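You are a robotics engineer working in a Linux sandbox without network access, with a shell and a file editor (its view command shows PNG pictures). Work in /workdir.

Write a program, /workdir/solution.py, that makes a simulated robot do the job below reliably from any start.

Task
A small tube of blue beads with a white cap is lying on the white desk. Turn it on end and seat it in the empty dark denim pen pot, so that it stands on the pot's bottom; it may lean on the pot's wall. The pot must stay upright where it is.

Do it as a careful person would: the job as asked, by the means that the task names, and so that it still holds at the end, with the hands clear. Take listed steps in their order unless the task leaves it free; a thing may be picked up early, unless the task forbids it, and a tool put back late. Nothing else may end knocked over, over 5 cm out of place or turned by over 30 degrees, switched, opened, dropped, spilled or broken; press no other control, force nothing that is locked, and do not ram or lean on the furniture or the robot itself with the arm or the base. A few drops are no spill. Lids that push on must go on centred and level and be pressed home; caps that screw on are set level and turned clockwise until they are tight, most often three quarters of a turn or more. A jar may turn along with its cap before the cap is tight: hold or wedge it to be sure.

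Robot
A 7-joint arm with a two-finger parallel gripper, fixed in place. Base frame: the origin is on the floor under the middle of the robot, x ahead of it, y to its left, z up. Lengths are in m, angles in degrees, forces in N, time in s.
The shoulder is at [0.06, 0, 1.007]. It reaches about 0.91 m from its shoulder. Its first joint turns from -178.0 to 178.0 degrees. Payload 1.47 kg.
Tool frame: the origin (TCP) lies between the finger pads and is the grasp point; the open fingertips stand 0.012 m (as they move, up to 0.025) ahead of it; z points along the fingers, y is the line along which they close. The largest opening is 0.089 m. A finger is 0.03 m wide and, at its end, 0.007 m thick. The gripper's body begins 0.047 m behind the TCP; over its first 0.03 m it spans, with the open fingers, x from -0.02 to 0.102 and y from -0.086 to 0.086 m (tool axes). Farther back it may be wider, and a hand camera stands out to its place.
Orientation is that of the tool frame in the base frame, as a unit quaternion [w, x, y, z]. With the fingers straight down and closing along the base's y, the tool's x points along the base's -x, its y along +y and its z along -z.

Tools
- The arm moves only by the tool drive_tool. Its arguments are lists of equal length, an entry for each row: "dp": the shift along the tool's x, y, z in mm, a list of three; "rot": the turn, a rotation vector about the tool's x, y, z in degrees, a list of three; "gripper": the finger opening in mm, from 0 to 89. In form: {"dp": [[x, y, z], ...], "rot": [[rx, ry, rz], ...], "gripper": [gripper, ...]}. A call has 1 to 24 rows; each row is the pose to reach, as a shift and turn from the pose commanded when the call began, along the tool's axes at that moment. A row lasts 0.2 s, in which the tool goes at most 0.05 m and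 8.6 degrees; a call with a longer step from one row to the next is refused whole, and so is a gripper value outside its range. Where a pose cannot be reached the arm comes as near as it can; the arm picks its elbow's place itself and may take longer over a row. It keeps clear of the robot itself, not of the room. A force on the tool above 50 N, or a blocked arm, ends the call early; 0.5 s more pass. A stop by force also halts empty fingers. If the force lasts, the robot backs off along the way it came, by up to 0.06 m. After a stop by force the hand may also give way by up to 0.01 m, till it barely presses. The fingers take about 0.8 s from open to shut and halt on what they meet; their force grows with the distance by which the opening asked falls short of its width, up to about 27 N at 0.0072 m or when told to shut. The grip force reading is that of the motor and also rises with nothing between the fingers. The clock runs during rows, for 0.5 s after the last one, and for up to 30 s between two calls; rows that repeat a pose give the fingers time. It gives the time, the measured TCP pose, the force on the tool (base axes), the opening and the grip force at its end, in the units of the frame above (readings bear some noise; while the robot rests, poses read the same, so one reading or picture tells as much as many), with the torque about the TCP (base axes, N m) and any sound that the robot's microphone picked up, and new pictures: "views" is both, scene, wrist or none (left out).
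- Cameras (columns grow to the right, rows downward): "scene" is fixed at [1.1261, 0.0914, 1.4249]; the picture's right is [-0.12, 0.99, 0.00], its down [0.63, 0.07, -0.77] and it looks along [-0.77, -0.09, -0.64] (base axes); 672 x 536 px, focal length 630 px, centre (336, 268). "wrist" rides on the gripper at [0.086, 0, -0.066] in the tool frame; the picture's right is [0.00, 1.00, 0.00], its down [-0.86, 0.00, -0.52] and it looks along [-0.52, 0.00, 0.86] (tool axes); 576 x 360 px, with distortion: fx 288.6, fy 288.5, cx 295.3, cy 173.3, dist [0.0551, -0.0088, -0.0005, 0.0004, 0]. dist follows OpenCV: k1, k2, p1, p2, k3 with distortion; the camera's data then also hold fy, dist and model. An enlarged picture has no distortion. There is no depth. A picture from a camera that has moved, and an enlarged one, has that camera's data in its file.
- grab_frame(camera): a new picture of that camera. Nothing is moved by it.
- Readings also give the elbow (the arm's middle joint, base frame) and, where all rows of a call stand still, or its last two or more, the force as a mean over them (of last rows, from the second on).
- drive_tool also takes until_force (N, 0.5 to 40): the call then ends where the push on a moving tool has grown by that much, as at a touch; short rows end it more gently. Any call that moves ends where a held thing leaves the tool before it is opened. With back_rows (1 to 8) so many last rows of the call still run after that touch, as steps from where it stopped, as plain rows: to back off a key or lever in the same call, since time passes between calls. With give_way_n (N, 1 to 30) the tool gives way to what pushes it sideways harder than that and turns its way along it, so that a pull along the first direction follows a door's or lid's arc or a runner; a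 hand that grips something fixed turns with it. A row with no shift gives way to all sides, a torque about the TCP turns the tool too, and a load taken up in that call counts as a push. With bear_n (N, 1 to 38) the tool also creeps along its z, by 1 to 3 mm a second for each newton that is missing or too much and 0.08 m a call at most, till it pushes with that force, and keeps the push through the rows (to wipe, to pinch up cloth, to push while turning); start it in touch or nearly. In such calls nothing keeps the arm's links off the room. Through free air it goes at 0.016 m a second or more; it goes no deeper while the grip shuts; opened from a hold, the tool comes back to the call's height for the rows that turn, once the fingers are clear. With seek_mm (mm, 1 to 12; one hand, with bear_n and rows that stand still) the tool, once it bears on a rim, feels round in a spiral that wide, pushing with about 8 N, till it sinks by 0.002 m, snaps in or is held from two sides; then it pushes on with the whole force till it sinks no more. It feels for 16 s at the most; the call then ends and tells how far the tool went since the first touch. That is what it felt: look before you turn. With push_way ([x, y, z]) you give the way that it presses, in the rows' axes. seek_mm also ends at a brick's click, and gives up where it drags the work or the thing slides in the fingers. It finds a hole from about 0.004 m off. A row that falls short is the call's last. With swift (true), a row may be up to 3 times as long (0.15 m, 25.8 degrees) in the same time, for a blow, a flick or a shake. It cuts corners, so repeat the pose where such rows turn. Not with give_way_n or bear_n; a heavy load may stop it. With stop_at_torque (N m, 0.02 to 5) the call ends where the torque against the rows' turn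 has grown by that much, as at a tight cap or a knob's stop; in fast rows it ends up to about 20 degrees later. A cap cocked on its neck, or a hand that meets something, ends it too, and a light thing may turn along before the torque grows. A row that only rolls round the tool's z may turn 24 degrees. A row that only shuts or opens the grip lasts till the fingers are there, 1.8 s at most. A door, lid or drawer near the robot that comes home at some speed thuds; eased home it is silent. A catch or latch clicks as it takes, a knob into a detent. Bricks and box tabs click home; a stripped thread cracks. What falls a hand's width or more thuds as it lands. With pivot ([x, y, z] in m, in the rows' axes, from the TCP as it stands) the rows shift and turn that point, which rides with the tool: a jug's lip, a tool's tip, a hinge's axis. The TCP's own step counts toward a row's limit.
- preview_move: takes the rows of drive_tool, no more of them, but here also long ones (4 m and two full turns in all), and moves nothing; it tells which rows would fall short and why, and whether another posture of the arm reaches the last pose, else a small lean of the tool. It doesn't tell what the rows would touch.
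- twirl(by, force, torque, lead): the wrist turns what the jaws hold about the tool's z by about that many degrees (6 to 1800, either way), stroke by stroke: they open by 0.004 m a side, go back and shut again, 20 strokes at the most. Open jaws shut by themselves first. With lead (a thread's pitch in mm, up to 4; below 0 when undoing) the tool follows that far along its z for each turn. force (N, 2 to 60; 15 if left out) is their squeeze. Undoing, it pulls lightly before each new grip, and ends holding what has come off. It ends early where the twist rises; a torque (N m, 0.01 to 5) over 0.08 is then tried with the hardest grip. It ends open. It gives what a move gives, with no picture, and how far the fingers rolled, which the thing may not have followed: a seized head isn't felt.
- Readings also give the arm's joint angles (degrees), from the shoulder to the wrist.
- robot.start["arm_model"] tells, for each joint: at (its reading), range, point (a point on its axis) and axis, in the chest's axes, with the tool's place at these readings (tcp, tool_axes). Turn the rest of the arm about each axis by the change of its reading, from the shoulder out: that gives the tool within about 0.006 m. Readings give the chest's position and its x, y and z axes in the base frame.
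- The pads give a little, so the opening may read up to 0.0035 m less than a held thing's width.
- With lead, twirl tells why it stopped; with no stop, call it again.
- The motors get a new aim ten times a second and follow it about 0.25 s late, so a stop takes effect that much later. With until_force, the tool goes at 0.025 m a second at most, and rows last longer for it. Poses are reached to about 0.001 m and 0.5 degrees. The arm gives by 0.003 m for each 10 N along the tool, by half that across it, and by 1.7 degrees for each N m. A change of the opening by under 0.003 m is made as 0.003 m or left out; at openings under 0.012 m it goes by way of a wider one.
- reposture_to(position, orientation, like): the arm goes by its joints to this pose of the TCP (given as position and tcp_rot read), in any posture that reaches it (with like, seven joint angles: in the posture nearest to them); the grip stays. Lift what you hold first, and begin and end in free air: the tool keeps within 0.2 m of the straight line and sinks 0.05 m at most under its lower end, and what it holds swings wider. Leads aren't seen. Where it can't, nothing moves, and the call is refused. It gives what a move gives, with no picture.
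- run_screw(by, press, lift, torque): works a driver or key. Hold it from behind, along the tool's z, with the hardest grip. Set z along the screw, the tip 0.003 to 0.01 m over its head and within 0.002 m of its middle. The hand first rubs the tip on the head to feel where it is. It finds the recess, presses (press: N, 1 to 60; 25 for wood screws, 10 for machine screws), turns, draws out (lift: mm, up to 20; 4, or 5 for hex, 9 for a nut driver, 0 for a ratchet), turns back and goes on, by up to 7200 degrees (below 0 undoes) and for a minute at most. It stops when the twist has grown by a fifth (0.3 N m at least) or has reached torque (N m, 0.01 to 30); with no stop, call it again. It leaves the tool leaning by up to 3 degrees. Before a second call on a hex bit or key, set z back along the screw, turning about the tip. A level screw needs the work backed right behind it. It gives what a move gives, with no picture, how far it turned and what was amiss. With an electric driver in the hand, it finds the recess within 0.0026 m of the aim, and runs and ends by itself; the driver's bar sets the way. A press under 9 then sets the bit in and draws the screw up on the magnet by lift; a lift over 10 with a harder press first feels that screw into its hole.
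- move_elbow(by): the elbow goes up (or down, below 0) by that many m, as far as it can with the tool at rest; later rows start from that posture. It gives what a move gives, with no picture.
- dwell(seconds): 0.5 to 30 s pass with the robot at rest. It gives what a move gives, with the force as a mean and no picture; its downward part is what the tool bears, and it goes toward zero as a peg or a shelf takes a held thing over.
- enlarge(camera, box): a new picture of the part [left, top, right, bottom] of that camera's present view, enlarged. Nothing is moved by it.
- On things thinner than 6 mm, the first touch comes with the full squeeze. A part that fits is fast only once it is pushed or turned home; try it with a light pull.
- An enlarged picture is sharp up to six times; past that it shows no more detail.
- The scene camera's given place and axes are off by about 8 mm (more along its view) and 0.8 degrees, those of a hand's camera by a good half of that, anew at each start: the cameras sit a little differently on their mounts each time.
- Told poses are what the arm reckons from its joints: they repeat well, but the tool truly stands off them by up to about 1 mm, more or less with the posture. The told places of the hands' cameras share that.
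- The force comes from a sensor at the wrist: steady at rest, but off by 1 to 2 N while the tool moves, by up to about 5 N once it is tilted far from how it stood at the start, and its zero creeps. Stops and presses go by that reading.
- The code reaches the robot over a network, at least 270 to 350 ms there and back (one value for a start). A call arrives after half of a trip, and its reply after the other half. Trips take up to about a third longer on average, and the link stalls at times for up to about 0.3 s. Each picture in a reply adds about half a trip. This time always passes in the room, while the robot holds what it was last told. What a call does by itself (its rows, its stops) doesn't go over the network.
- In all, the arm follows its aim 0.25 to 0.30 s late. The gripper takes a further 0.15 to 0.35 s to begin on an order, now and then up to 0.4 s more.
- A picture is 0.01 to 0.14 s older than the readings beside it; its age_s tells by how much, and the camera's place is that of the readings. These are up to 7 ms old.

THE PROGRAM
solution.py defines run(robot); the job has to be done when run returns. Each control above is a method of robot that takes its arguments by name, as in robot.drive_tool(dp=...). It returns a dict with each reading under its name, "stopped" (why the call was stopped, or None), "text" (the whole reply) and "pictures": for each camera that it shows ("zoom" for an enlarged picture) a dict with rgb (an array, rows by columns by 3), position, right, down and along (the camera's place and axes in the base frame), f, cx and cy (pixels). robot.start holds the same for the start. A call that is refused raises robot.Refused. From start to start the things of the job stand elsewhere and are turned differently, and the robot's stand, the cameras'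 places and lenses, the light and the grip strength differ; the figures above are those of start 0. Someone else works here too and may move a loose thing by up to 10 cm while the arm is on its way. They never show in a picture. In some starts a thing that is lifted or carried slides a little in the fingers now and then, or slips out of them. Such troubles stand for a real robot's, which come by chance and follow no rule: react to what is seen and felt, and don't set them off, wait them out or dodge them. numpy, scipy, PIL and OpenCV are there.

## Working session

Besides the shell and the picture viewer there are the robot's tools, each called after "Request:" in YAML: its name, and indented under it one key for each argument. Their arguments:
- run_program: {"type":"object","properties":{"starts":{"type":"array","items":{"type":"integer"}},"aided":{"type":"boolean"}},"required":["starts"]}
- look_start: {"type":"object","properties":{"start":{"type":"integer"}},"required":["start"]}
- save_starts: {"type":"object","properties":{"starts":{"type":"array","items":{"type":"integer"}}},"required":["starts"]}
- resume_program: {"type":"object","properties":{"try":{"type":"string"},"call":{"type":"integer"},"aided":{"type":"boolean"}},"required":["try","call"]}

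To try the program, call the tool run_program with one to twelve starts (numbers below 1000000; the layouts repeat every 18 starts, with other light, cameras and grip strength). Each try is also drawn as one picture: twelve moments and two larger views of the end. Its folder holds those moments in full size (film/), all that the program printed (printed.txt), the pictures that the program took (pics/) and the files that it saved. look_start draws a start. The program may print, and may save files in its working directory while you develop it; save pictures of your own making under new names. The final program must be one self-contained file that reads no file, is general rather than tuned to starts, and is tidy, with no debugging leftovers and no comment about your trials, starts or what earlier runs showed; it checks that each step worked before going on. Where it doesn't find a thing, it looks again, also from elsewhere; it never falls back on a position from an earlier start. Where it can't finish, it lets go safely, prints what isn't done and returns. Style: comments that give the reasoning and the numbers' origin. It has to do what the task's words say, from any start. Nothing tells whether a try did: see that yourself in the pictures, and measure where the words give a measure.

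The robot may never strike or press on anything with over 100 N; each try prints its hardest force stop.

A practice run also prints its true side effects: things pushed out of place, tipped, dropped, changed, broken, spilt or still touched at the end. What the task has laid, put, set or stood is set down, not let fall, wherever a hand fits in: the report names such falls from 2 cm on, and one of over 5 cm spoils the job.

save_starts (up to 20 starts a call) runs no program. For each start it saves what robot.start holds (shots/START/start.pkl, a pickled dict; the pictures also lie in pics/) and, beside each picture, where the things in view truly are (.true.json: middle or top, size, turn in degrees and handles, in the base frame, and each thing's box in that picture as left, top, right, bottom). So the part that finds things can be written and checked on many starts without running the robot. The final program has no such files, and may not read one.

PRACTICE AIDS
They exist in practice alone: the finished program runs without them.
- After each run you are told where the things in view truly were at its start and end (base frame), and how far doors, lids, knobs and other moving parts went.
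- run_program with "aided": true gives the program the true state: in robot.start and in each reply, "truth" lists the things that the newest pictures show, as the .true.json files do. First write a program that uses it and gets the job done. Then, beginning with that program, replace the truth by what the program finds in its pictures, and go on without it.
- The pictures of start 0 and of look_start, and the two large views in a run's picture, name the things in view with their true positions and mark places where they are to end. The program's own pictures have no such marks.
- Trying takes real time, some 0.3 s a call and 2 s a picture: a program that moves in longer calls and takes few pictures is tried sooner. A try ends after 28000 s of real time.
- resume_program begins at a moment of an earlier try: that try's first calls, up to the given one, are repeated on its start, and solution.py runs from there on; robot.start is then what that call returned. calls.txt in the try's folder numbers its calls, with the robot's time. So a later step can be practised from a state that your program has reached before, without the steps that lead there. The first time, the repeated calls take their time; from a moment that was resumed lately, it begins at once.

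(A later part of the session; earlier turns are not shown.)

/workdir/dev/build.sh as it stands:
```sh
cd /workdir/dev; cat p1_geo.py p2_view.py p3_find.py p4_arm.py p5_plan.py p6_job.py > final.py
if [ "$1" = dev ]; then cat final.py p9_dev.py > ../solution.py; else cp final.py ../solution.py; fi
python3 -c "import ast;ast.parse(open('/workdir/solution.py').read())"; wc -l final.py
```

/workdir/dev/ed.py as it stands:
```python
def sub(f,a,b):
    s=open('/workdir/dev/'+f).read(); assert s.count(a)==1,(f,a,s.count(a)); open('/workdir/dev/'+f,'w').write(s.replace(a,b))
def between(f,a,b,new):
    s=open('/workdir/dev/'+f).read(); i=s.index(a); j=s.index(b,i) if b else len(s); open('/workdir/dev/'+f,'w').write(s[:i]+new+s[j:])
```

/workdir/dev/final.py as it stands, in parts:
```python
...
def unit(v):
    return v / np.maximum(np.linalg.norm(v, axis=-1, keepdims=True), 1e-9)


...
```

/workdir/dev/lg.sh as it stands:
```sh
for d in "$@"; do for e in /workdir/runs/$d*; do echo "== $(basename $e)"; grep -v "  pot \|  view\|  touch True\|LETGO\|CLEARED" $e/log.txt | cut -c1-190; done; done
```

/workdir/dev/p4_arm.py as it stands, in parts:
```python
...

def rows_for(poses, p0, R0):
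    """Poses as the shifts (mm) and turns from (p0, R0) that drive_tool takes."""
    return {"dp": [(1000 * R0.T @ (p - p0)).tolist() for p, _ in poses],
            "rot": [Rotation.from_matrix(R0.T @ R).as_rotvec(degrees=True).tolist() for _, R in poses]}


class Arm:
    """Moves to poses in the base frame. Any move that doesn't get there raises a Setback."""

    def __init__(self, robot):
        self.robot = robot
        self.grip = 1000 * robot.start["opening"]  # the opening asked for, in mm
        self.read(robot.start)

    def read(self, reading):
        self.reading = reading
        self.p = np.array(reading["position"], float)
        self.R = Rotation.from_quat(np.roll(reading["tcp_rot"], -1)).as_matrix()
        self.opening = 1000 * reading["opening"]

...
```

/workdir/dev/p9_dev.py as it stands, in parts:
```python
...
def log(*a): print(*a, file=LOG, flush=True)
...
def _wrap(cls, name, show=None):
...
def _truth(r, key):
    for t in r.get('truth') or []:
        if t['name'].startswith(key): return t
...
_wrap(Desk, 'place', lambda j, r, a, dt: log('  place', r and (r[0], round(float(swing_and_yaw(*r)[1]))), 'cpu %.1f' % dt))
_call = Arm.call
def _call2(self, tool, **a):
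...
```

```bash
cd /workdir; bash dev/lg.sh 010
```

```text
== 010_start12
UNFOLD [-9.1, -1.9, 2.0, 121.5, -0.5, 22.6, 0.6] 4.2 None
SURVEY desk 0.7428 mount [-0.2 -2.5  3.1] [-0.05 -0.01 -0.18] pot [ 0.7297 -0.0805  0.7428] tube [0.7492 0.0452 0.7518] yaw 119 z 0.00 sc 0.87 ERR [-0.8 -0.8  0.8] cpu 11.6
  check [0.7488 0.0443 0.7518] yaw 119 z 0.00 sc 0.86  ERR [-1.2 -1.7  0.8]
  check [0.7488 0.0443 0.7518] yaw 120 z 0.00 sc 0.89  ERR [-1.2 -1.7  0.8]
TAKE (180.0, 45.0, 0.0, 0.055) open 15.8 held [-0.0013  0.      0.027 ] [-0.704  -0.     -0.7102]
  place (array([0.6557, 0.0377, 0.8019]), -134) cpu 0.4
LOWER err -0.7 at [0.6566 0.0374 0.8012] force [0.5, 0.2, 0.4]
  check [0.6689 0.0537 0.7838] yaw 0 z 1.00 sc 0.57  ERR [-1.1 -0.3  0.8]
  check [0.6692 0.0537 0.7838] yaw 0 z 1.00 sc 0.73  ERR [-0.8 -0.3  0.8]
TAKE (49.839, 0.0, 0.0, 0.0) open 15.8 held [0.0006 0.     0.0559] [-0.0001 -0.     -1.    ]
LOWER err 1.3 at [ 0.7293 -0.0804  0.846 ] force [-0.2, -0.2, 0.8]
  area 276
INPOT True
== 010_start17
UNFOLD [55.3, -3.9, -3.5, 123.6, -0.9, 22.5, 0.8] 4.4 None
SURVEY desk 0.7429 mount [ 1.3 -0.2  2.8] [-0.14 -0.04  0.27] pot [0.4698 0.5197 0.7429] tube [0.3237 0.5697 0.7519] yaw 111 z 0.00 sc 0.73 ERR [-1.3 -1.3  0.9] cpu 8.1
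  check [0.3234 0.5706 0.7519] yaw 112 z 0.00 sc 0.76  ERR [-1.6 -0.4  0.9]
  check [0.3222 0.5709 0.7519] yaw 112 z 0.00 sc 0.82  ERR [-2.8 -0.1  0.9]
TAKE (0.0, 0.0, 0.0, 0.056) open 16.1 held [-0.015   0.      0.0163] [1.     0.     0.0027]
  place (array([0.5551, 0.4049, 0.7682]), -89) cpu 0.3
LOWER err -1.4 at [0.5549 0.4052 0.7668] force [0.3, 0.3, 0.6]
  PREVIEW would fall short: row 18, 19, 20 (row 18: the arm is stretched; short by 0.011 m and 138.0 degrees; another posture of the arm reaches the last pose)
UNFOLD [19.4, 45.4, 8.4, 49.7, 37.5, 96.8, -104.0] 83.8 None
  check [0.5436 0.4184 0.7509] yaw -48 z 0.00 sc 0.76  ERR [-2.4  0.4 -0.1]
  check [0.5436 0.419  0.7509] yaw -48 z 0.00 sc 0.80  ERR [-2.4  1.  -0.1]
TAKE (180.0, 45.0, 0.0, 0.055) open 16.1 held [-0.0013 -0.      0.0274] [-0.7059  0.     -0.7083]
  place (array([0.5439, 0.396 , 0.8023]), -134) cpu 0.3
  PREVIEW would fall short: row 18, 19, 20, 21 (row 18: joint 7 at its end (1 is at the shoulder); short by 0.0 m and 48.0 degrees; another posture of the arm reaches the last pose)
SEARCH False [0.5448 0.4171 0.7509] yaw -48 z 0.00 sc 0.72  ERR [-2.2 -0.9 -0.1] cpu 0.8
  check [0.5448 0.4187 0.7509] yaw -46 z 0.00 sc 0.78  ERR [-2.2  0.7 -0.1]
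  check [0.5454 0.4187 0.7509] yaw -46 z 0.00 sc 0.81  ERR [-1.6  0.7 -0.1]
TAKE (180.0, 45.0, 0.0, 0.055) open 16.1 held [-0.0018  0.      0.0268] [-0.7063  0.     -0.7079]
  place (array([0.5541, 0.398 , 0.8016]), -103) cpu 0.2
  PREVIEW would fall short: row 16, 17, 18 (row 16: joint 2, 7 at its end (1 is at the shoulder); short by 0.0 m and 73.0 degrees; another posture of the arm reaches the last pose)
   ! unfold: a move was refused (it found no way there; nothing moved)
LOWER err -0.2 at [0.557  0.406  0.7709] force [0.5, -0.4, 1.2]
SEARCH False [0.5447 0.4179 0.7509] yaw -45 z 0.00 sc 0.71  ERR [-2.3 -0.1 -0.1] cpu 0.6
  check [0.5441 0.4191 0.7509] yaw -45 z 0.00 sc 0.79  ERR [-2.9  1.1 -0.1]
  check [0.5441 0.4194 0.7509] yaw -45 z 0.00 sc 0.81  ERR [-2.9  1.4 -0.1]
TAKE (180.0, 45.0, 0.0, 0.055) open 16.1 held [-0.0018 -0.      0.027 ] [-0.7136  0.     -0.7005]
  place (array([0.5492, 0.3963, 0.8017]), -118) cpu 0.3
  PREVIEW would fall short: row 17, 18, 19, 20 (row 17: joint 7 at its end (1 is at the shoulder); short by 0.0 m and 67.0 degrees; another posture of the arm reaches the last pose)
   ! unfold: a move was refused (it found no way there; nothing moved)
LOWER err 0.3 at [0.5577 0.4076 0.7717] force [0.1, -0.5, 1.5]
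SEARCH False [0.5465 0.4184 0.7509] yaw -43 z 0.00 sc 0.71  ERR [-0.5 -0.6 -0.1] cpu 0.6
  check [0.5449 0.4196 0.7509] yaw -45 z 0.00 sc 0.79  ERR [-2.1  0.6 -0.1]
  check [0.5449 0.4203 0.7509] yaw -44 z 0.00 sc 0.82  ERR [-2.1  1.3 -0.1]
TAKE (180.0, 45.0, 0.0, 0.055) open 16.1 held [-0.0018  0.      0.0275] [-0.7063  0.     -0.708 ]
  place (array([0.5589, 0.4006, 0.8021]), -88) cpu 0.2
  PREVIEW would fall short: row 16, 17 (row 16: joint 7 at its end (1 is at the shoulder); short by 0.0 m and 77.0 degrees; another posture of the arm reaches the last pose)
   ! unfold: a move was refused (it found no way there; nothing moved)
LOWER err 4.1 at [0.5579 0.4074 0.7757] force [0.5, -0.5, 1.5]
UNFOLD [42.7, 4.3, -0.3, 105.8, 11.8, 54.0, -105.6] 249.6 None
SEARCH False [0.546  0.4178 0.7509] yaw -43 z 0.00 sc 0.72  ERR [-1.  -1.2 -0.1] cpu 0.5
  check [0.5448 0.4194 0.7509] yaw -43 z 0.00 sc 0.78  ERR [-2.2  0.4 -0.1]
  check [0.5457 0.419  0.7509] yaw -44 z 0.00 sc 0.82  ERR [-1.3  0.  -0.1]
TAKE (180.0, 45.0, 0.0, 0.055) open 16.1 held [-0.002   0.      0.0266] [-0.7084 -0.     -0.7058]
  place (array([0.5498, 0.4266, 0.8013]), -118) cpu 0.3
  PREVIEW would fall short: row 17, 18, 19, 20 (row 17: joint 7 at its end (1 is at the shoulder); short by 0.0 m and 69.0 degrees; another posture of the arm reaches the last pose)
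   ! unfold: a move was refused (it found no way there; nothing moved)
LOWER err 0.0 at [0.5581 0.4071 0.7711] force [0.7, -0.5, 1.5]
SEARCH False [0.5451 0.4187 0.7509] yaw -42 z 0.00 sc 0.73  ERR [-1.9 -0.3 -0.1] cpu 0.6
  check [0.5448 0.4193 0.7509] yaw -42 z 0.00 sc 0.81  ERR [-2.2  0.3 -0.1]
  check [0.5454 0.4193 0.7509] yaw -43 z 0.00 sc 0.84  ERR [-1.6  0.3 -0.1]
TAKE (180.0, 45.0, 0.0, 0.055) open 16.1 held [-0.0012 -0.      0.0275] [-0.7077  0.     -0.7065]
  place (array([0.5591, 0.4314, 0.8025]), -88) cpu 0.3
  PREVIEW would fall short: row 16, 17 (row 16: joint 7 at its end (1 is at the shoulder); short by 0.0 m and 80.0 degrees; another posture of the arm reaches the last pose)
   ! unfold: a move was refused (it found no way there; nothing moved)
LOWER err -0.2 at [0.5593 0.4071 0.771 ] force [0.7, -0.5, 1.4]
SEARCH False [0.5462 0.4188 0.7509] yaw -42 z 0.00 sc 0.71  ERR [-1.8 -0.2 -0.1] cpu 0.6
  check [0.5456 0.42   0.7509] yaw -42 z 0.00 sc 0.81  ERR [-2.4  1.  -0.1]
  check [0.5452 0.4203 0.7509] yaw -43 z 0.00 sc 0.81  ERR [-2.8  1.3 -0.1]
TAKE (180.0, 45.0, 0.0, 0.055) open 16.1 held [-0.0027  0.      0.0264] [-0.7041 -0.     -0.7101]
  place (array([0.5549, 0.4281, 0.8007]), -103) cpu 0.6
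  PREVIEW would fall short: row 16, 17, 18 (row 16: joint 7 at its end (1 is at the shoulder); short by 0.0 m and 75.0 degrees; another posture of the arm reaches the last pose)
   ! unfold: a move was refused (it found no way there; nothing moved)
LOWER err 3.9 at [0.558  0.4092 0.7753] force [0.6, -0.5, 1.2]
UNFOLD [40.5, 4.4, 2.0, 105.7, 11.4, 53.8, -105.5] 393.0 None
SEARCH False [0.5465 0.4185 0.7509] yaw -41 z 0.00 sc 0.72  ERR [-1.5 -0.5 -0.1] cpu 0.5
  check [0.5455 0.4198 0.7509] yaw -42 z 0.00 sc 0.81  ERR [-2.5  0.8 -0.1]
  check [0.5461 0.4195 0.7509] yaw -42 z 0.00 sc 0.82  ERR [-1.9  0.5 -0.1]
TAKE (180.0, 45.0, 0.0, 0.055) open 16.1 held [-0.0014 -0.      0.0276] [-0.7071 -0.     -0.7071]
  place (array([0.5732, 0.3959, 0.8025]), -134) cpu 0.3
  PREVIEW would fall short: row 17, 18, 19, 20, 21 (row 17: joint 7 at its end (1 is at the shoulder); short by 0.0 m and 65.0 degrees; another posture of the arm reaches the last pose)
SEARCH False [0.5502 0.4207 0.7509] yaw -41 z 0.00 sc 0.68  ERR [-0.8 -0.3 -0.1] cpu 0.8
  check [0.5489 0.4219 0.7509] yaw -42 z 0.00 sc 0.82  ERR [-2.1  0.9 -0.1]
  check [0.5486 0.421  0.7509] yaw -44 z 0.00 sc 0.85  ERR [-2.4 -0.  -0.1]
TAKE (180.0, 45.0, 0.0, 0.055) open 16.1 held [-0.0024  0.      0.0266] [-0.7055 -0.     -0.7088]
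  place (array([0.5786, 0.3961, 0.801 ]), -118) cpu 0.4
  PREVIEW would fall short: row 17, 18, 19, 20 (row 17: joint 7 at its end (1 is at the shoulder); short by 0.0 m and 70.0 degrees; another posture of the arm reaches the last pose)
SEARCH False [0.5542 0.4214 0.7509] yaw -44 z 0.00 sc 0.73  ERR [-2.8 -0.6 -0.1] cpu 0.5
  check [0.5548 0.4226 0.7509] yaw -43 z 0.00 sc 0.84  ERR [-2.2  0.6 -0.1]
  check [0.5555 0.4236 0.7509] yaw -42 z 0.00 sc 0.86  ERR [-1.5  1.6 -0.1]
TAKE (180.0, 45.0, 0.0, 0.055) open 16.1 held [-0.0016 -0.      0.0277] [-0.7101  0.     -0.7041]
  place (array([0.525 , 0.393 , 0.8023]), 149) cpu 0.3
LOWER err -2.3 at [0.525  0.3928 0.8   ] force [0.3, -0.5, 0.9]
  check [0.5423 0.3952 0.7829] yaw 0 z 1.00 sc 0.59  ERR [-3.7 -0.8 -0.1]
  check [0.5439 0.3961 0.7829] yaw 0 z 1.00 sc 0.70  ERR [-2.1  0.1 -0.1]
TAKE (9.74, 0.0, 0.0, 0.0) open 16.1 held [-0.0001  0.      0.0553] [-0.0038 -0.     -1.    ]
LOWER err 1.9 at [0.4689 0.5188 0.8451] force [0.7, -0.3, 1.4]
  area 276
INPOT True
== 010_start3
UNFOLD [45.9, -8.7, -0.9, 128.8, -0.4, 21.9, 0.1] 3.3 None
SURVEY desk 0.7451 mount [0.3 3.9 3.9] [-0.29  0.23  0.3 ] pot [0.496  0.4385 0.7451] tube [0.3368 0.5783 0.7541] yaw -38 z 0.00 sc 0.89 ERR [0.8 0.3 3.1] cpu 7.8
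  check [0.3365 0.5783 0.7541] yaw -37 z 0.00 sc 0.88  ERR [0.5 0.3 3.1]
  check [0.3362 0.578  0.7541] yaw -37 z 0.00 sc 0.81  ERR [ 0.2 -0.   3.1]
TAKE (0.0, 15.0, 0.0, 0.041) open 16.1 held [-0.0137  0.      0.0162] [ 0.9647 -0.      0.2634]
  place (array([0.4186, 0.5438, 0.7734]), 134) cpu 0.5
  PREVIEW would fall short: row 16, 17, 18, 19, 20, 21 (row 16: joint 7 at its end (1 is at the shoulder); short by 0.002 m and 81.0 degrees; another posture of the arm reaches the last pose
UNFOLD [45.5, 43.4, 15.8, 44.5, -0.1, 92.9, -134.6] 56.8 None
LOWER err -1.7 at [0.4182 0.544  0.7717] force [0.1, 0.4, 0.6]
  PREVIEW would fall short: row 18, 19, 20 (row 18: the arm is stretched; short by 0.013 m and 165.0 degrees; another posture of the arm reaches the last pose)
UNFOLD [99.4, 18.2, -38.0, 100.3, -37.0, 42.5, 76.9] 77.9 None
  check [0.4277 0.5461 0.7522] yaw -169 z 0.00 sc 0.86  ERR [0.7 1.1 1.2]
  check [0.4274 0.5461 0.7522] yaw -170 z 0.00 sc 0.93  ERR [0.4 1.1 1.2]
TAKE (180.0, 45.0, 0.0, 0.055) open 16.1 held [-0.0012 -0.      0.027 ] [-0.7074  0.     -0.7068]
  place (array([0.4076, 0.5371, 0.8044]), 118) cpu 0.1
LOWER err -2.9 at [0.4077 0.537  0.8015] force [0.6, -0.5, 0.0]
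  check [0.4285 0.5348 0.7839] yaw 0 z 1.00 sc 0.57  ERR [ 0.5 -0.2  0.9]
  check [0.4269 0.5355 0.7839] yaw 0 z 1.00 sc 0.72  ERR [-1.1  0.5  0.9]
TAKE (355.689, 0.0, 0.0, 0.0) open 16.1 held [-0.0009  0.      0.0558] [ 0.008 -0.    -1.   ]
LOWER err 3.8 at [0.4976 0.4409 0.8485] force [0.3, -0.2, 0.6]
  area 282
INPOT True
```

```bash
cd /workdir; python3 - <<'EOF'
exec(open('/workdir/dev/ed.py').read())
between('p4_arm.py','def rows_for','class Arm:','''def rows_for(poses, p0, R0):
    """Poses as the shifts (mm) and turns from (p0, R0) that drive_tool takes."""
    turns = [np.zeros(3)]
    for _, R in poses:
        short = Rotation.from_matrix(R0.T @ R).as_rotvec(degrees=True)
        # Past half a turn, go on the long way round.
        turns.append(min(short, short - 360 * unit(short), key=lambda v: np.linalg.norm(v - turns[-1])))
    return {"dp": [(1000 * R0.T @ (p - p0)).tolist() for p, _ in poses],
            "rot": [v.tolist() for v in turns[1:]]}


''')
sub('p9_dev.py','_call = Arm.call','''def _true_state(j, r, a, dt):
    if j.robot.start.get('truth'):
        g = j.robot.grab_frame(camera='wrist'); t = _truth(g, 'tube'); q = _truth(g, 'denim')
        if t: log('    true tube', t['centre'], 'tilt', t['tilt'], 'in hand', np.round(1000 * (t['centre'] - j.arm.p) @ j.arm.R, 1), 'pot', q and q['centre'], 'tcp', j.arm.p, j.arm.reading['wrist_torque'])
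_wrap(Job, 'take', _true_state); _wrap(Job, 'lower', _true_state)
_call = Arm.call''')
EOF
bash dev/build.sh dev
```

```text
1117 final.py
```

Request:
run_program:
  starts: [17,3,12]
  aided: true

```text
start 17: the program ran to its end; ended at 177 s after 70 calls; force stops 0; side effects: none; picture: runs/011_start17/film.png
truly, at the start (base frame, m): tube of seed beads middle [0.325, 0.571, 0.751], turned 23.0 degrees; denim pen pot middle [0.471, 0.52, 0.805], turned 176.0 degrees
truly, at the end (base frame, m): tube of seed beads middle [0.472, 0.521, 0.787], turned -39.0 degrees; denim pen pot middle [0.471, 0.52, 0.805], turned 176.0 degrees; desk mat middle [0.594, 0.484, 0.741], turned -43.0 degrees; laptop cord middle [0.469, 0.733, 0.747]; laptop lid middle [0.707, 0.602, 0.767], turned to -0.0 degrees (shut 0.0, open 105.0); laptop middle [0.707, 0.601, 0.75], turned -47.0 degrees; mouse middle [0.684, 0.301, 0.759], turned -30.0 degrees; order slip middle [0.279, 0.8, 0.74], its own corners [[0.147, 0.806, 0.74], [0.223, 0.679, 0.74], [0.411, 0.793, 0.74], [0.335, 0.92, 0.74]], 100% lying open
truly, parts that move: laptop lid turns from 0 (shut) to 105 (open) degrees: -0 at the start, -0 to -0 on the way, -0 at the end; stapler arm turns from 0 (shut) to 7 (open) degrees: -0 at the start, -0 to -0 on the way, -0 at the end; printer output tray slides from 0 (shut) to 85 (open) mm: 75 at the start, 75 to 75 on the way, 75 at the end; printer power key slides from 0 (shut) to 3 (open) mm: -0 at the start, -0 to -0 on the way, -0 at the end; extension board switch turns from -7 (shut) to 7 (open) degrees: 7 at the start, 7 to 7 on the way, 7 at the end
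The tube is in the pot.

start 3: the program ran to its end; ended at 169 s after 69 calls; force stops 0; side effects: none; picture: runs/011_start3/film.png
truly, at the start (base frame, m): tube of seed beads middle [0.336, 0.578, 0.751], turned -127.0 degrees; denim pen pot middle [0.495, 0.438, 0.805], turned -172.0 degrees
truly, at the end (base frame, m): tube of seed beads middle [0.496, 0.438, 0.787], turned -45.0 degrees; denim pen pot middle [0.495, 0.438, 0.805], turned -172.0 degrees; desk mat middle [0.594, 0.484, 0.741], turned -44.0 degrees; mouse middle [0.684, 0.301, 0.759], turned -30.0 degrees; laptop lid middle [0.707, 0.601, 0.767], turned to -0.0 degrees (shut 0.0, open 105.0); laptop middle [0.707, 0.601, 0.75], turned -47.0 degrees; laptop cord middle [0.47, 0.733, 0.747]
truly, parts that move: laptop lid turns from 0 (shut) to 105 (open) degrees: -0 at the start, -0 to -0 on the way, -0 at the end; stapler arm turns from 0 (shut) to 7 (open) degrees: -0 at the start, -0 to -0 on the way, -0 at the end
The tube is in the pot.

start 12: the program ran to its end; ended at 116 s after 48 calls; force stops 0; side effects: none; picture: runs/011_start12/film.png
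truly, at the start (base frame, m): tube of seed beads middle [0.75, 0.046, 0.751], turned 30.0 degrees; denim pen pot middle [0.731, -0.08, 0.805], turned 13.0 degrees
truly, at the end (base frame, m): tube of seed beads middle [0.73, -0.08, 0.787], turned -97.0 degrees; denim pen pot middle [0.731, -0.08, 0.805], turned 13.0 degrees; desk mat middle [0.762, -0.028, 0.741], turned -89.0 degrees; mouse middle [0.697, -0.221, 0.759], turned -75.0 degrees; laptop lid middle [0.925, -0.025, 0.767], turned to -0.0 degrees (shut 0.0, open 105.0); laptop middle [0.925, -0.025, 0.75], turned -92.0 degrees; printer output tray middle [0.605, -0.421, 0.761], slid to 0.075 (shut 0.0, open 0.085); laptop cord middle [0.851, 0.236, 0.747]; printer power key middle [0.798, -0.47, 0.884], slid to -0.0 (shut 0.0, open 0.003); printer copy key middle [0.798, -0.5, 0.884], slid to -0.0 (shut 0.0, open 0.003)
truly, parts that move: laptop lid turns from 0 (shut) to 105 (open) degrees: -0 at the start, -0 to -0 on the way, -0 at the end; printer output tray slides from 0 (shut) to 85 (open) mm: 75 at the start, 75 to 75 on the way, 75 at the end; printer power key slides from 0 (shut) to 3 (open) mm: -0 at the start, -0 to -0 on the way, -0 at the end; extension board switch turns from -7 (shut) to 7 (open) degrees: 7 at the start, 7 to 7 on the way, 7 at the end; printer copy key slides from 0 (shut) to 3 (open) mm: -0 at the start, -0 to -0 on the way, -0 at the end
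The tube is in the pot.
```

```bash
cd /workdir; bash dev/lg.sh 011 | grep -v check
```

```text
== 011_start12
UNFOLD [-11.9, -2.0, 4.8, 121.7, 0.0, 22.3, 0.2] 4.1 None
SURVEY desk 0.7427 mount [ 0.1 -2.7  3.3] [-0.07 -0.03 -0.15] pot [ 0.7295 -0.0805  0.7427] tube [0.749  0.0451 0.7517] yaw 119 z 0.00 sc 0.87 ERR [-1.  -0.9  0.7] cpu 10.6
TAKE (180.0, 45.0, 0.0, 0.055) open 15.8 held [-0.001  0.     0.027] [-0.7081  0.     -0.7061]
    true tube [0.749, 0.045, 0.751] tilt 1 in hand [-2.2 -0.5 26.9] pot [0.731, -0.08, 0.805] tcp [0.74   0.0599 0.7716] [0.27, 0.02, 0.13]
  place (array([0.6558, 0.0378, 0.8021]), -134) cpu 0.5
LOWER err -1.0 at [0.6552 0.0373 0.8011] force [0.7, 0.5, 0.0]
    true tube [0.67, 0.055, 0.784] tilt 92 in hand [-4.3  0.  28.4] pot [0.731, -0.08, 0.805] tcp [0.6552 0.0373 0.8011] [-0.02, 0.02, 0.02]
TAKE (49.859, 0.0, 0.0, 0.0) open 15.8 held [0.0001 0.     0.056 ] [ 0.  0. -1.]
    true tube [0.67, 0.056, 0.783] tilt 90 in hand [ 0.3  0.4 56.7] pot [0.731, -0.08, 0.805] tcp [0.6695 0.056  0.8397] [0.04, 0.04, 0.01]
LOWER err 2.2 at [ 0.7304 -0.0802  0.8469] force [-0.2, 0.1, 0.9]
    true tube [0.73, -0.08, 0.787] tilt 90 in hand [-0.2 -0.3 59.9] pot [0.731, -0.08, 0.805] tcp [ 0.7304 -0.0802  0.8469] [-0.01, -0.05, 0.01]
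  area 276
INPOT True
== 011_start17
UNFOLD [53.9, -4.0, -2.2, 123.9, -0.1, 22.0, 0.2] 4.4 None
SURVEY desk 0.7434 mount [ 1.4 -0.1  2.6] [-0.13 -0.05  0.34] pot [0.4698 0.5192 0.7434] tube [0.3239 0.5698 0.7524] yaw 111 z 0.00 sc 0.74 ERR [-1.1 -1.2  1.4] cpu 7.4
TAKE (0.0, 0.0, 0.0, 0.056) open 16.1 held [-0.0146  0.      0.0162] [1.     0.     0.0023]
    true tube [0.324, 0.571, 0.751] tilt 0 in hand [-16.3   1.7  16.2] pot [0.471, 0.52, 0.805] tcp [0.3163 0.5854 0.7672] [0.05, 0.02, 0.0]
  place (array([0.5548, 0.4053, 0.7685]), -89) cpu 0.3
LOWER err -1.6 at [0.554  0.4047 0.7669] force [-0.2, 0.6, 0.6]
    true tube [0.545, 0.418, 0.752] tilt 1 in hand [-15.9  -1.8  15. ] pot [0.471, 0.52, 0.805] tcp [0.554  0.4047 0.7669] [-0.09, -0.07, 0.01]
TAKE (180.0, 45.0, 0.0, 0.055) open 16.1 held [-0.0012  0.      0.0272] [-0.709  -0.     -0.7052]
    true tube [0.545, 0.418, 0.752] tilt 1 in hand [-2.1  1.5 24.8] pot [0.471, 0.52, 0.805] tcp [0.5548 0.4053 0.7711] [-0.06, 0.01, 0.08]
  place (array([0.5438, 0.3964, 0.8028]), -134) cpu 0.2
LOWER err -2.6 at [0.5436 0.3961 0.8002] force [0.6, -0.2, 1.1]
    true tube [0.547, 0.415, 0.783] tilt 90 in hand [-1.2 -1.9 25.7] pot [0.471, 0.52, 0.805] tcp [0.5436 0.3961 0.8002] [-0.08, 0.06, 0.1]
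TAKE (85.145, 0.0, 0.0, 0.0) open 16.1 held [ 0.0007 -0.      0.0553] [-0.0026  0.     -1.    ]
    true tube [0.547, 0.415, 0.783] tilt 90 in hand [ 1.9  1.1 55.3] pot [0.471, 0.52, 0.805] tcp [0.5454 0.4134 0.8383] [0.01, 0.06, 0.0]
LOWER err -1.1 at [0.4697 0.5189 0.8422] force [0.1, -0.3, 0.9]
    true tube [0.472, 0.521, 0.787] tilt 90 in hand [ 3.2  0.6 55.2] pot [0.471, 0.52, 0.805] tcp [0.4697 0.5189 0.8422] [0.07, 0.01, 0.0]
  area 272
INPOT True
== 011_start3
UNFOLD [48.0, -8.9, -3.0, 129.0, -0.8, 21.8, 0.4] 3.3 None
SURVEY desk 0.7453 mount [0.3 3.9 4.2] [-0.3   0.23  0.31] pot [0.4957 0.438  0.7453] tube [0.3368 0.5781 0.7543] yaw -38 z 0.00 sc 0.89 ERR [0.8 0.1 3.3] cpu 6.7
TAKE (0.0, 15.0, 0.0, 0.041) open 16.1 held [-0.0131  0.      0.017 ] [ 0.9678 -0.      0.2517]
    true tube [0.336, 0.578, 0.752] tilt 0 in hand [-14.1   0.7  16.9] pot [0.495, 0.438, 0.805] tcp [0.3439 0.5729 0.7719] [-0.04, 0.01, -0.02]
  place (array([0.4197, 0.5441, 0.7742]), 134) cpu 0.4
LOWER err 0.5 at [0.4201 0.5443 0.7747] force [0.1, 0.2, 0.8]
    true tube [0.429, 0.546, 0.753] tilt 2 in hand [-14.3  -0.2  18.7] pot [0.495, 0.438, 0.805] tcp [0.4201 0.5443 0.7747] [-0.02, -0.06, 0.01]
TAKE (180.0, 45.0, 0.0, 0.048) open 16.1 held [-0.0067  0.      0.0221] [-0.7089  0.     -0.7053]
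    true tube [0.428, 0.547, 0.751] tilt 0 in hand [-7.8  0.1 22.1] pot [0.495, 0.438, 0.805] tcp [0.4181 0.5453 0.7722] [0.08, 0.01, 0.08]
  place (array([0.3985, 0.5422, 0.7972]), 103) cpu 0.1
LOWER err -2.5 at [0.3984 0.5417 0.7947] force [0.5, -0.3, 0.3]
    true tube [0.417, 0.535, 0.783] tilt 90 in hand [-5.7 -0.4 22.2] pot [0.495, 0.438, 0.805] tcp [0.3984 0.5417 0.7947] [0.05, 0.02, 0.02]
TAKE (341.111, 0.0, 0.0, 0.0) open 16.1 held [ 0.001  -0.      0.0551] [-0.0099  0.     -1.    ]
    true tube [0.417, 0.534, 0.783] tilt 90 in hand [ 0.9  0.2 56. ] pot [0.495, 0.438, 0.805] tcp [0.4168 0.5344 0.839 ] [0.02, 0.03, 0.0]
LOWER err -0.7 at [0.4956 0.4378 0.8433] force [0.2, -0.1, 0.7]
    true tube [0.496, 0.438, 0.787] tilt 90 in hand [ 0.3  0.1 56.3] pot [0.495, 0.438, 0.805] tcp [0.4956 0.4378 0.8433] [0.06, 0.0, 0.0]
  area 281
INPOT True
```

```bash
cd /workdir; bash dev/build.sh dev; ls runs | tail -4
```

```text
1117 final.py
010_start3
011_start12
011_start17
011_start3
```

Request:
run_program:
  starts: [18,19,20,22,23,24,25,26,27]

```text
start 18: the program ran to its end; ended at 118 s after 45 calls; force stops 0; side effects: none; picture: runs/012_start18/film.png
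truly, at the start (base frame, m): tube of seed beads middle [0.68, 0.065, 0.751], turned 95.0 degrees; denim pen pot middle [0.686, -0.085, 0.805], turned 82.0 degrees
truly, at the end (base frame, m): tube of seed beads middle [0.688, -0.086, 0.787], turned 82.0 degrees; denim pen pot middle [0.686, -0.085, 0.805], turned 82.0 degrees; desk mat middle [0.762, -0.028, 0.741], turned -89.0 degrees; mouse middle [0.697, -0.221, 0.759], turned -75.0 degrees; laptop lid middle [0.925, -0.025, 0.767], turned to -0.0 degrees (shut 0.0, open 105.0); laptop middle [0.925, -0.025, 0.75], turned -92.0 degrees; printer output tray middle [0.605, -0.421, 0.761], slid to 0.075 (shut 0.0, open 0.085); laptop cord middle [0.851, 0.236, 0.747]
truly, parts that move: laptop lid turns from 0 (shut) to 105 (open) degrees: -0 at the start, -0 to -0 on the way, -0 at the end; stapler arm turns from 0 (shut) to 7 (open) degrees: -0 at the start, -0 to -0 on the way, -0 at the end; printer output tray slides from 0 (shut) to 85 (open) mm: 75 at the start, 75 to 75 on the way, 75 at the end
The tube is in the pot.

start 19: the program ran to its end; ended at 166 s after 62 calls; force stops 0; side effects: none; picture: runs/012_start19/film.png
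truly, at the start (base frame, m): tube of seed beads middle [0.527, 0.528, 0.751], turned 31.0 degrees; denim pen pot middle [0.513, 0.417, 0.805], turned -25.0 degrees
truly, at the end (base frame, m): tube of seed beads middle [0.514, 0.418, 0.787], turned -48.0 degrees; denim pen pot middle [0.513, 0.417, 0.805], turned -25.0 degrees; desk mat middle [0.594, 0.484, 0.741], turned -43.0 degrees; mouse middle [0.684, 0.301, 0.759], turned -30.0 degrees; laptop lid middle [0.707, 0.602, 0.767], turned to -0.0 degrees (shut 0.0, open 105.0); laptop middle [0.707, 0.601, 0.75], turned -47.0 degrees; laptop cord middle [0.469, 0.733, 0.747]
truly, parts that move: laptop lid turns from 0 (shut) to 105 (open) degrees: -0 at the start, -0 to -0 on the way, -0 at the end; stapler arm turns from 0 (shut) to 7 (open) degrees: -0 at the start, -0 to -0 on the way, -0 at the end; printer output tray slides from 0 (shut) to 85 (open) mm: 75 at the start, 75 to 75 on the way, 75 at the end
The tube is in the pot.

start 20: the program ran to its end; ended at 116 s after 45 calls; force stops 0; side effects: none; picture: runs/012_start20/film.png
truly, at the start (base frame, m): tube of seed beads middle [0.506, 0.557, 0.751], turned 70.0 degrees; denim pen pot middle [0.593, 0.446, 0.805], turned 40.0 degrees
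truly, at the end (base frame, m): tube of seed beads middle [0.594, 0.447, 0.787], turned -50.0 degrees; denim pen pot middle [0.593, 0.446, 0.805], turned 40.0 degrees; desk mat middle [0.594, 0.484, 0.741], turned -43.0 degrees; mouse middle [0.684, 0.301, 0.759], turned -30.0 degrees; laptop lid middle [0.707, 0.602, 0.767], turned to -0.0 degrees (shut 0.0, open 105.0); laptop middle [0.707, 0.601, 0.75], turned -47.0 degrees; laptop cord middle [0.469, 0.733, 0.747]
truly, parts that move: laptop lid turns from 0 (shut) to 105 (open) degrees: -0 at the start, -0 to -0 on the way, -0 at the end; stapler arm turns from 0 (shut) to 7 (open) degrees: -0 at the start, -0 to -0 on the way, -0 at the end; extension board switch turns from -7 (shut) to 7 (open) degrees: 7 at the start, 7 to 7 on the way, 7 at the end; printer output tray slides from 0 (shut) to 85 (open) mm: 75 at the start, 75 to 75 on the way, 75 at the end
The tube is in the pot.

start 22: the program ran to its end; ended at 182 s after 69 calls; force stops 0; side effects: none; picture: runs/012_start22/film.png
truly, at the start (base frame, m): tube of seed beads middle [0.482, 0.48, 0.751], turned -70.0 degrees; denim pen pot middle [0.578, 0.371, 0.805], turned 146.0 degrees; desk mat middle [0.558, 0.449, 0.741], turned -43.0 degrees
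truly, at the end (base frame, m): tube of seed beads middle [0.579, 0.37, 0.787], turned -55.0 degrees; denim pen pot middle [0.578, 0.371, 0.805], turned 146.0 degrees; desk mat middle [0.558, 0.449, 0.741], turned -43.0 degrees; mouse middle [0.649, 0.266, 0.759], turned -30.0 degrees; laptop lid middle [0.672, 0.566, 0.767], turned to -0.0 degrees (shut 0.0, open 105.0); laptop middle [0.672, 0.566, 0.75], turned -47.0 degrees; printer output tray middle [0.725, 0.06, 0.761], slid to 0.075 (shut 0.0, open 0.085); laptop cord middle [0.434, 0.698, 0.747]
truly, parts that move: laptop lid turns from 0 (shut) to 105 (open) degrees: -0 at the start, -0 to -0 on the way, -0 at the end; stapler arm turns from 0 (shut) to 7 (open) degrees: -0 at the start, -0 to -0 on the way, -0 at the end; printer output tray slides from 0 (shut) to 85 (open) mm: 75 at the start, 75 to 75 on the way, 75 at the end
Setback: the tube is not where it was.
The tube is in the pot.

start 23: the program ran to its end; ended at 114 s after 45 calls; force stops 0; side effects: none; picture: runs/012_start23/film.png
truly, at the start (base frame, m): tube of seed beads middle [0.404, 0.483, 0.751], turned 31.0 degrees; denim pen pot middle [0.494, 0.373, 0.805], turned -24.0 degrees
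truly, at the end (base frame, m): tube of seed beads middle [0.496, 0.374, 0.787], turned 131.0 degrees; denim pen pot middle [0.494, 0.373, 0.805], turned -24.0 degrees; desk mat middle [0.558, 0.449, 0.741], turned -43.0 degrees; mouse middle [0.649, 0.266, 0.759], turned -30.0 degrees; laptop lid middle [0.672, 0.566, 0.767], turned to -0.0 degrees (shut 0.0, open 105.0); laptop middle [0.672, 0.566, 0.75], turned -47.0 degrees; laptop cord middle [0.434, 0.698, 0.747]; printer output tray middle [0.725, 0.06, 0.761], slid to 0.075 (shut 0.0, open 0.085)
truly, parts that move: laptop lid turns from 0 (shut) to 105 (open) degrees: -0 at the start, -0 to -0 on the way, -0 at the end; printer output tray slides from 0 (shut) to 85 (open) mm: 75 at the start, 75 to 75 on the way, 75 at the end
The tube is in the pot.

start 24: the program ran to its end; ended at 180 s after 71 calls; force stops 0; side effects: none; picture: runs/012_start24/film.png
truly, at the start (base frame, m): tube of seed beads middle [0.489, 0.535, 0.751], turned 24.0 degrees; denim pen pot middle [0.568, 0.379, 0.805], turned -132.0 degrees
truly, at the end (base frame, m): tube of seed beads middle [0.569, 0.379, 0.787], turned -53.0 degrees; denim pen pot middle [0.568, 0.379, 0.805], turned -132.0 degrees; mouse middle [0.684, 0.301, 0.759], turned -30.0 degrees; desk mat middle [0.594, 0.484, 0.741], turned -43.0 degrees; laptop lid middle [0.707, 0.602, 0.767], turned to -0.0 degrees (shut 0.0, open 105.0); laptop middle [0.707, 0.601, 0.75], turned -47.0 degrees; printer output tray middle [0.76, 0.095, 0.761], slid to 0.075 (shut 0.0, open 0.085); laptop cord middle [0.469, 0.733, 0.747]
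truly, parts that move: laptop lid turns from 0 (shut) to 105 (open) degrees: -0 at the start, -0 to -0 on the way, -0 at the end; extension board switch turns from -7 (shut) to 7 (open) degrees: 7 at the start, 7 to 7 on the way, 7 at the end; stapler arm turns from 0 (shut) to 7 (open) degrees: -0 at the start, -0 to -0 on the way, -0 at the end; printer output tray slides from 0 (shut) to 85 (open) mm: 75 at the start, 75 to 75 on the way, 75 at the end
Setback: the tube is not where it was.
The tube is in the pot.

start 25: the program ran to its end; ended at 122 s after 45 calls; force stops 0; side effects: none; picture: runs/012_start25/film.png
truly, at the start (base frame, m): tube of seed beads middle [0.445, 0.514, 0.751], turned 34.0 degrees; denim pen pot middle [0.52, 0.422, 0.805], turned -56.0 degrees
truly, at the end (base frame, m): tube of seed beads middle [0.522, 0.424, 0.787], turned -48.0 degrees; denim pen pot middle [0.52, 0.422, 0.805], turned -56.0 degrees; desk mat middle [0.594, 0.484, 0.741], turned -43.0 degrees; mouse middle [0.684, 0.301, 0.759], turned -30.0 degrees; laptop lid middle [0.707, 0.602, 0.767], turned to -0.0 degrees (shut 0.0, open 105.0); laptop middle [0.707, 0.601, 0.75], turned -47.0 degrees; laptop cord middle [0.469, 0.733, 0.747]; printer output tray middle [0.76, 0.095, 0.761], slid to 0.075 (shut 0.0, open 0.085)
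truly, parts that move: laptop lid turns from 0 (shut) to 105 (open) degrees: -0 at the start, -0 to -0 on the way, -0 at the end; printer output tray slides from 0 (shut) to 85 (open) mm: 75 at the start, 75 to 75 on the way, 75 at the end
The tube is in the pot.

start 26: the program ran to its end; ended at 260 s after 100 calls; force stops 0; side effects: none; picture: runs/012_start26/film.png
truly, at the start (base frame, m): tube of seed beads middle [0.503, 0.452, 0.751], turned 51.0 degrees; denim pen pot middle [0.604, 0.412, 0.805], turned 51.0 degrees
truly, at the end (base frame, m): tube of seed beads middle [0.605, 0.413, 0.787], turned 37.0 degrees; denim pen pot middle [0.604, 0.412, 0.805], turned 51.0 degrees; desk mat middle [0.664, 0.484, 0.741], turned -43.0 degrees; mouse middle [0.755, 0.301, 0.759], turned -30.0 degrees; laptop lid middle [0.778, 0.602, 0.767], turned to -0.0 degrees (shut 0.0, open 105.0); laptop middle [0.778, 0.601, 0.75], turned -47.0 degrees; laptop cord middle [0.54, 0.733, 0.747]
truly, parts that move: laptop lid turns from 0 (shut) to 105 (open) degrees: -0 at the start, -0 to -0 on the way, -0 at the end; extension board switch turns from -7 (shut) to 7 (open) degrees: 7 at the start, 7 to 7 on the way, 7 at the end; stapler arm turns from 0 (shut) to 7 (open) degrees: -0 at the start, -0 to -0 on the way, -0 at the end
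Setback: the tube slipped out of the fingers.
Setback: the tube is not where it was.
The tube is in the pot.

start 27: the program ran to its end; ended at 161 s after 61 calls; force stops 0; side effects: none; picture: runs/012_start27/film.png
truly, at the start (base frame, m): tube of seed beads middle [0.358, 0.481, 0.751], turned -14.0 degrees; denim pen pot middle [0.52, 0.428, 0.805], turned 95.0 degrees
truly, at the end (base frame, m): tube of seed beads middle [0.52, 0.428, 0.787], turned -47.0 degrees; denim pen pot middle [0.52, 0.428, 0.805], turned 95.0 degrees; desk mat middle [0.558, 0.449, 0.741], turned -43.0 degrees; mouse middle [0.649, 0.266, 0.759], turned -30.0 degrees; laptop lid middle [0.672, 0.566, 0.767], turned to -0.0 degrees (shut 0.0, open 105.0); laptop middle [0.672, 0.566, 0.75], turned -47.0 degrees; laptop cord middle [0.434, 0.698, 0.747]
truly, parts that move: laptop lid turns from 0 (shut) to 105 (open) degrees: -0 at the start, -0 to -0 on the way, -0 at the end; stapler arm turns from 0 (shut) to 7 (open) degrees: -0 at the start, -0 to -0 on the way, -0 at the end
The tube is in the pot.
```

```bash
cd /workdir; grep -h SURVEY runs/012_*/log.txt | cut -c1-150; grep -h "PREVIEW\|!" runs/012_*/log.txt | cut -c1-160; grep -c UNFOLD runs/012_*/log.txt; bash dev/lg.sh 012_start26 012_start22 | grep -v SURVEY
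```

```text
SURVEY desk 0.7447 mount [ 1.2  3.1 -7.4] [ 0.14 -0.04 -0.2 ] pot [ 0.6867 -0.086   0.7447] tube [0.6811 0.0647 0.7537] yaw -175 z 0.00 sc 0.91 cpu 6.
SURVEY desk 0.7434 mount [ 2.1  1.5 -0.4] [0.01 0.14 0.21] pot [0.5122 0.4173 0.7434] tube [0.5262 0.5272 0.7524] yaw 122 z 0.00 sc 0.91 cpu 7.2
SURVEY desk 0.7436 mount [-0.7 -2.   2.7] [ 0.4  -0.62 -0.18] pot [0.5927 0.445  0.7436] tube [0.5064 0.5564 0.7526] yaw 160 z 0.00 sc 0.93 cpu 9.7
SURVEY desk 0.7430 mount [-4.3 -2.9 -3.1] [-0.1   0.21 -0.12] pot [0.5775 0.3695 0.743 ] tube [0.4804 0.4786 0.752 ] yaw 19 z 0.00 sc 0.90 cpu 9.6
SURVEY desk 0.7442 mount [-2.8 -2.4  4.3] [-0.32  0.39  0.2 ] pot [0.4948 0.3723 0.7442] tube [0.4047 0.4818 0.7532] yaw 121 z 0.00 sc 0.94 cpu 7.2
SURVEY desk 0.7435 mount [ 0.5 -0.5  3.5] [ 0.37 -0.24  0.11] pot [0.5685 0.3778 0.7435] tube [0.49   0.5344 0.7525] yaw 114 z 0.00 sc 0.89 cpu 7.3
SURVEY desk 0.7450 mount [ 2.3 -4.7  6.9] [-0.   -0.35 -0.03] pot [0.5205 0.4225 0.745 ] tube [0.4451 0.5147 0.754 ] yaw 124 z 0.00 sc 0.92 cpu 7.6
SURVEY desk 0.7436 mount [ 0.3  4.9 -4.4] [ 0.48  0.03 -0.16] pot [0.6055 0.4125 0.7436] tube [0.5032 0.4521 0.7526] yaw 141 z 0.00 sc 0.89 cpu 6.9
SURVEY desk 0.7440 mount [-5.9  0.1 -0.3] [-0.46  0.14 -0.03] pot [0.5195 0.4273 0.744 ] tube [0.3571 0.4803 0.753 ] yaw 76 z 0.00 sc 0.83 cpu 7.6
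   ! check_tube: the tube is not where it was
   ! take: the tube is not where it was
   ! take: the tube is not where it was
   ! check_tube: the tube is not where it was
   ! take: the tube is not where it was
   ! take: the tube is not where it was
   ! go [0.6036 0.4093 0.9977] at [0.5564 0.4645 0.9971] ang 19.6 [43.8, 44.4, -1.7, 48.6, 1.6, 83.5, -14.1] [-0.2, -0.4, -0.4] 0.0 stopped in row 4: the held t
   ! check_tube: the tube is not where it was
   ! take: the tube is not where it was
   ! take: the tube is not where it was
runs/012_start18/log.txt:3
runs/012_start19/log.txt:2
runs/012_start20/log.txt:1
runs/012_start22/log.txt:1
runs/012_start23/log.txt:3
runs/012_start24/log.txt:2
runs/012_start25/log.txt:1
runs/012_start26/log.txt:3
runs/012_start27/log.txt:1
== 012_start26
UNFOLD [46.3, 1.3, -9.3, 117.9, 0.5, 22.7, -0.3] 4.4 None
UNFOLD [72.0, 38.0, -15.4, 62.9, -35.2, 88.2, 102.1] 32.3 None
  check [0.5038 0.4521 0.7526] yaw 140 z 0.00 sc 0.89 
  check [0.5035 0.4515 0.7526] yaw 142 z 0.00 sc 0.89 
TAKE (180.0, 45.0, 0.0, 0.055) open 15.9 held [-0.0015  0.      0.0267] [-0.7087 -0.     -0.7056]
  place (array([0.4926, 0.5143, 0.8025]), -149) cpu 0.3
LOWER err -1.5 at [0.4929 0.5144 0.801 ] force [-0.1, -0.3, 0.0]
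UNFOLD [49.0, 44.0, 4.2, 43.8, -3.2, 84.3, -29.2] 77.1 None
  check [0.4965 0.5343 0.7837] yaw 0 z 1.00 sc 0.56 
  check [0.4961 0.5337 0.7837] yaw 0 z 1.00 sc 0.70 
TAKE (81.112, 0.0, 0.0, 0.0) open 15.9 held [0.0002 0.     0.0551] [-0.0004 -0.     -1.    ]
   ! go [0.6036 0.4093 0.9977] at [0.5564 0.4645 0.9971] ang 19.6 [43.8, 44.4, -1.7, 48.6, 1.6, 83.5, -14.1] [-0.2, -0.4, -0.4] 0.0 stopped in row 4: the held thing left the tool; the comman
SEARCH False [0.59   0.5069 0.7517] yaw 9 z 0.00 sc 0.90  cpu 0.7
   ! check_tube: the tube is not where it was
   ! take: the tube is not where it was
   ! take: the tube is not where it was
SEARCH False [0.589  0.5068 0.7517] yaw 9 z 0.00 sc 0.89  cpu 2.5
  check [0.5887 0.5059 0.7517] yaw 11 z 0.00 sc 0.63 
  check [0.5893 0.5065 0.7517] yaw 8 z 0.00 sc 0.86 
TAKE (0.0, 30.0, -20.0, 0.026) open 20.4 held [-0.0025 -0.      0.0306] [0.8685 0.     0.4956]
  place (array([0.4862, 0.5359, 0.7803]), 91) cpu 1.6
LOWER err 1.2 at [0.4865 0.5355 0.7815] force [-0.5, 0.0, 0.6]
  check [0.4759 0.541  0.7509] yaw 145 z 0.00 sc 0.93 
  check [0.4762 0.541  0.7509] yaw 145 z 0.00 sc 0.95 
TAKE (180.0, 45.0, 7.0, 0.048) open 18.0 held [-0.0092 -0.      0.0244] [-0.7067 -0.     -0.7075]
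  place (array([0.4787, 0.5103, 0.7954]), -134) cpu 0.2
LOWER err -1.0 at [0.4791 0.5104 0.7944] force [-0.5, 0.0, 0.6]
  check [0.4767 0.5344 0.7829] yaw 0 z 1.00 sc 0.59 
  check [0.4764 0.5334 0.7829] yaw 0 z 1.00 sc 0.73 
TAKE (97.271, 0.0, 0.0, 0.0) open 18.0 held [-0.0005  0.      0.0555] [ 0.0025  0.     -1.    ]
LOWER err -1.3 at [0.6059 0.4127 0.8421] force [-0.4, -0.5, 0.4]
  area 267
INPOT True
== 012_start22
UNFOLD [40.8, -7.1, -4.2, 127.1, -0.9, 22.1, 0.8] 4.1 None
  check [0.4801 0.4783 0.752 ] yaw 20 z 0.00 sc 0.87 
   ! check_tube: the tube is not where it was
   ! take: the tube is not where it was
   ! take: the tube is not where it was
SEARCH False [0.4398 0.4463 0.752 ] yaw 18 z 0.00 sc 0.84  cpu 0.7
  check [0.4395 0.4466 0.752 ] yaw 19 z 0.00 sc 0.88 
  check [0.4395 0.4457 0.752 ] yaw 19 z 0.00 sc 0.81 
TAKE (0.0, 0.0, 0.0, 0.041) open 16.0 held [0.0005 0.     0.0162] [ 1.     -0.     -0.0023]
  place (array([0.4598, 0.4306, 0.7682]), 60) cpu 0.5
LOWER err -0.7 at [0.4601 0.431  0.7675] force [0.1, 0.1, 1.0]
  check [0.4587 0.4327 0.7516] yaw 108 z 0.00 sc 0.89 
  check [0.4587 0.433  0.7516] yaw 108 z 0.00 sc 0.89 
TAKE (180.0, 45.0, 0.0, 0.055) open 16.0 held [-0.0021  0.      0.0263] [-0.7079 -0.     -0.7063]
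  place (array([0.4414, 0.431 , 0.8011]), -134) cpu 0.4
LOWER err -1.9 at [0.442  0.4308 0.7992] force [0.2, 0.4, 1.0]
  check [0.4391 0.4506 0.7834] yaw 0 z 1.00 sc 0.58 
  check [0.4394 0.4506 0.7834] yaw 0 z 1.00 sc 0.73 
TAKE (94.72, 0.0, 0.0, 0.0) open 16.0 held [ 0.0003 -0.      0.0558] [ 0.0042  0.     -1.    ]
LOWER err -0.9 at [0.5784 0.3693 0.8433] force [0.3, 0.1, 0.7]
  area 262
INPOT True
```

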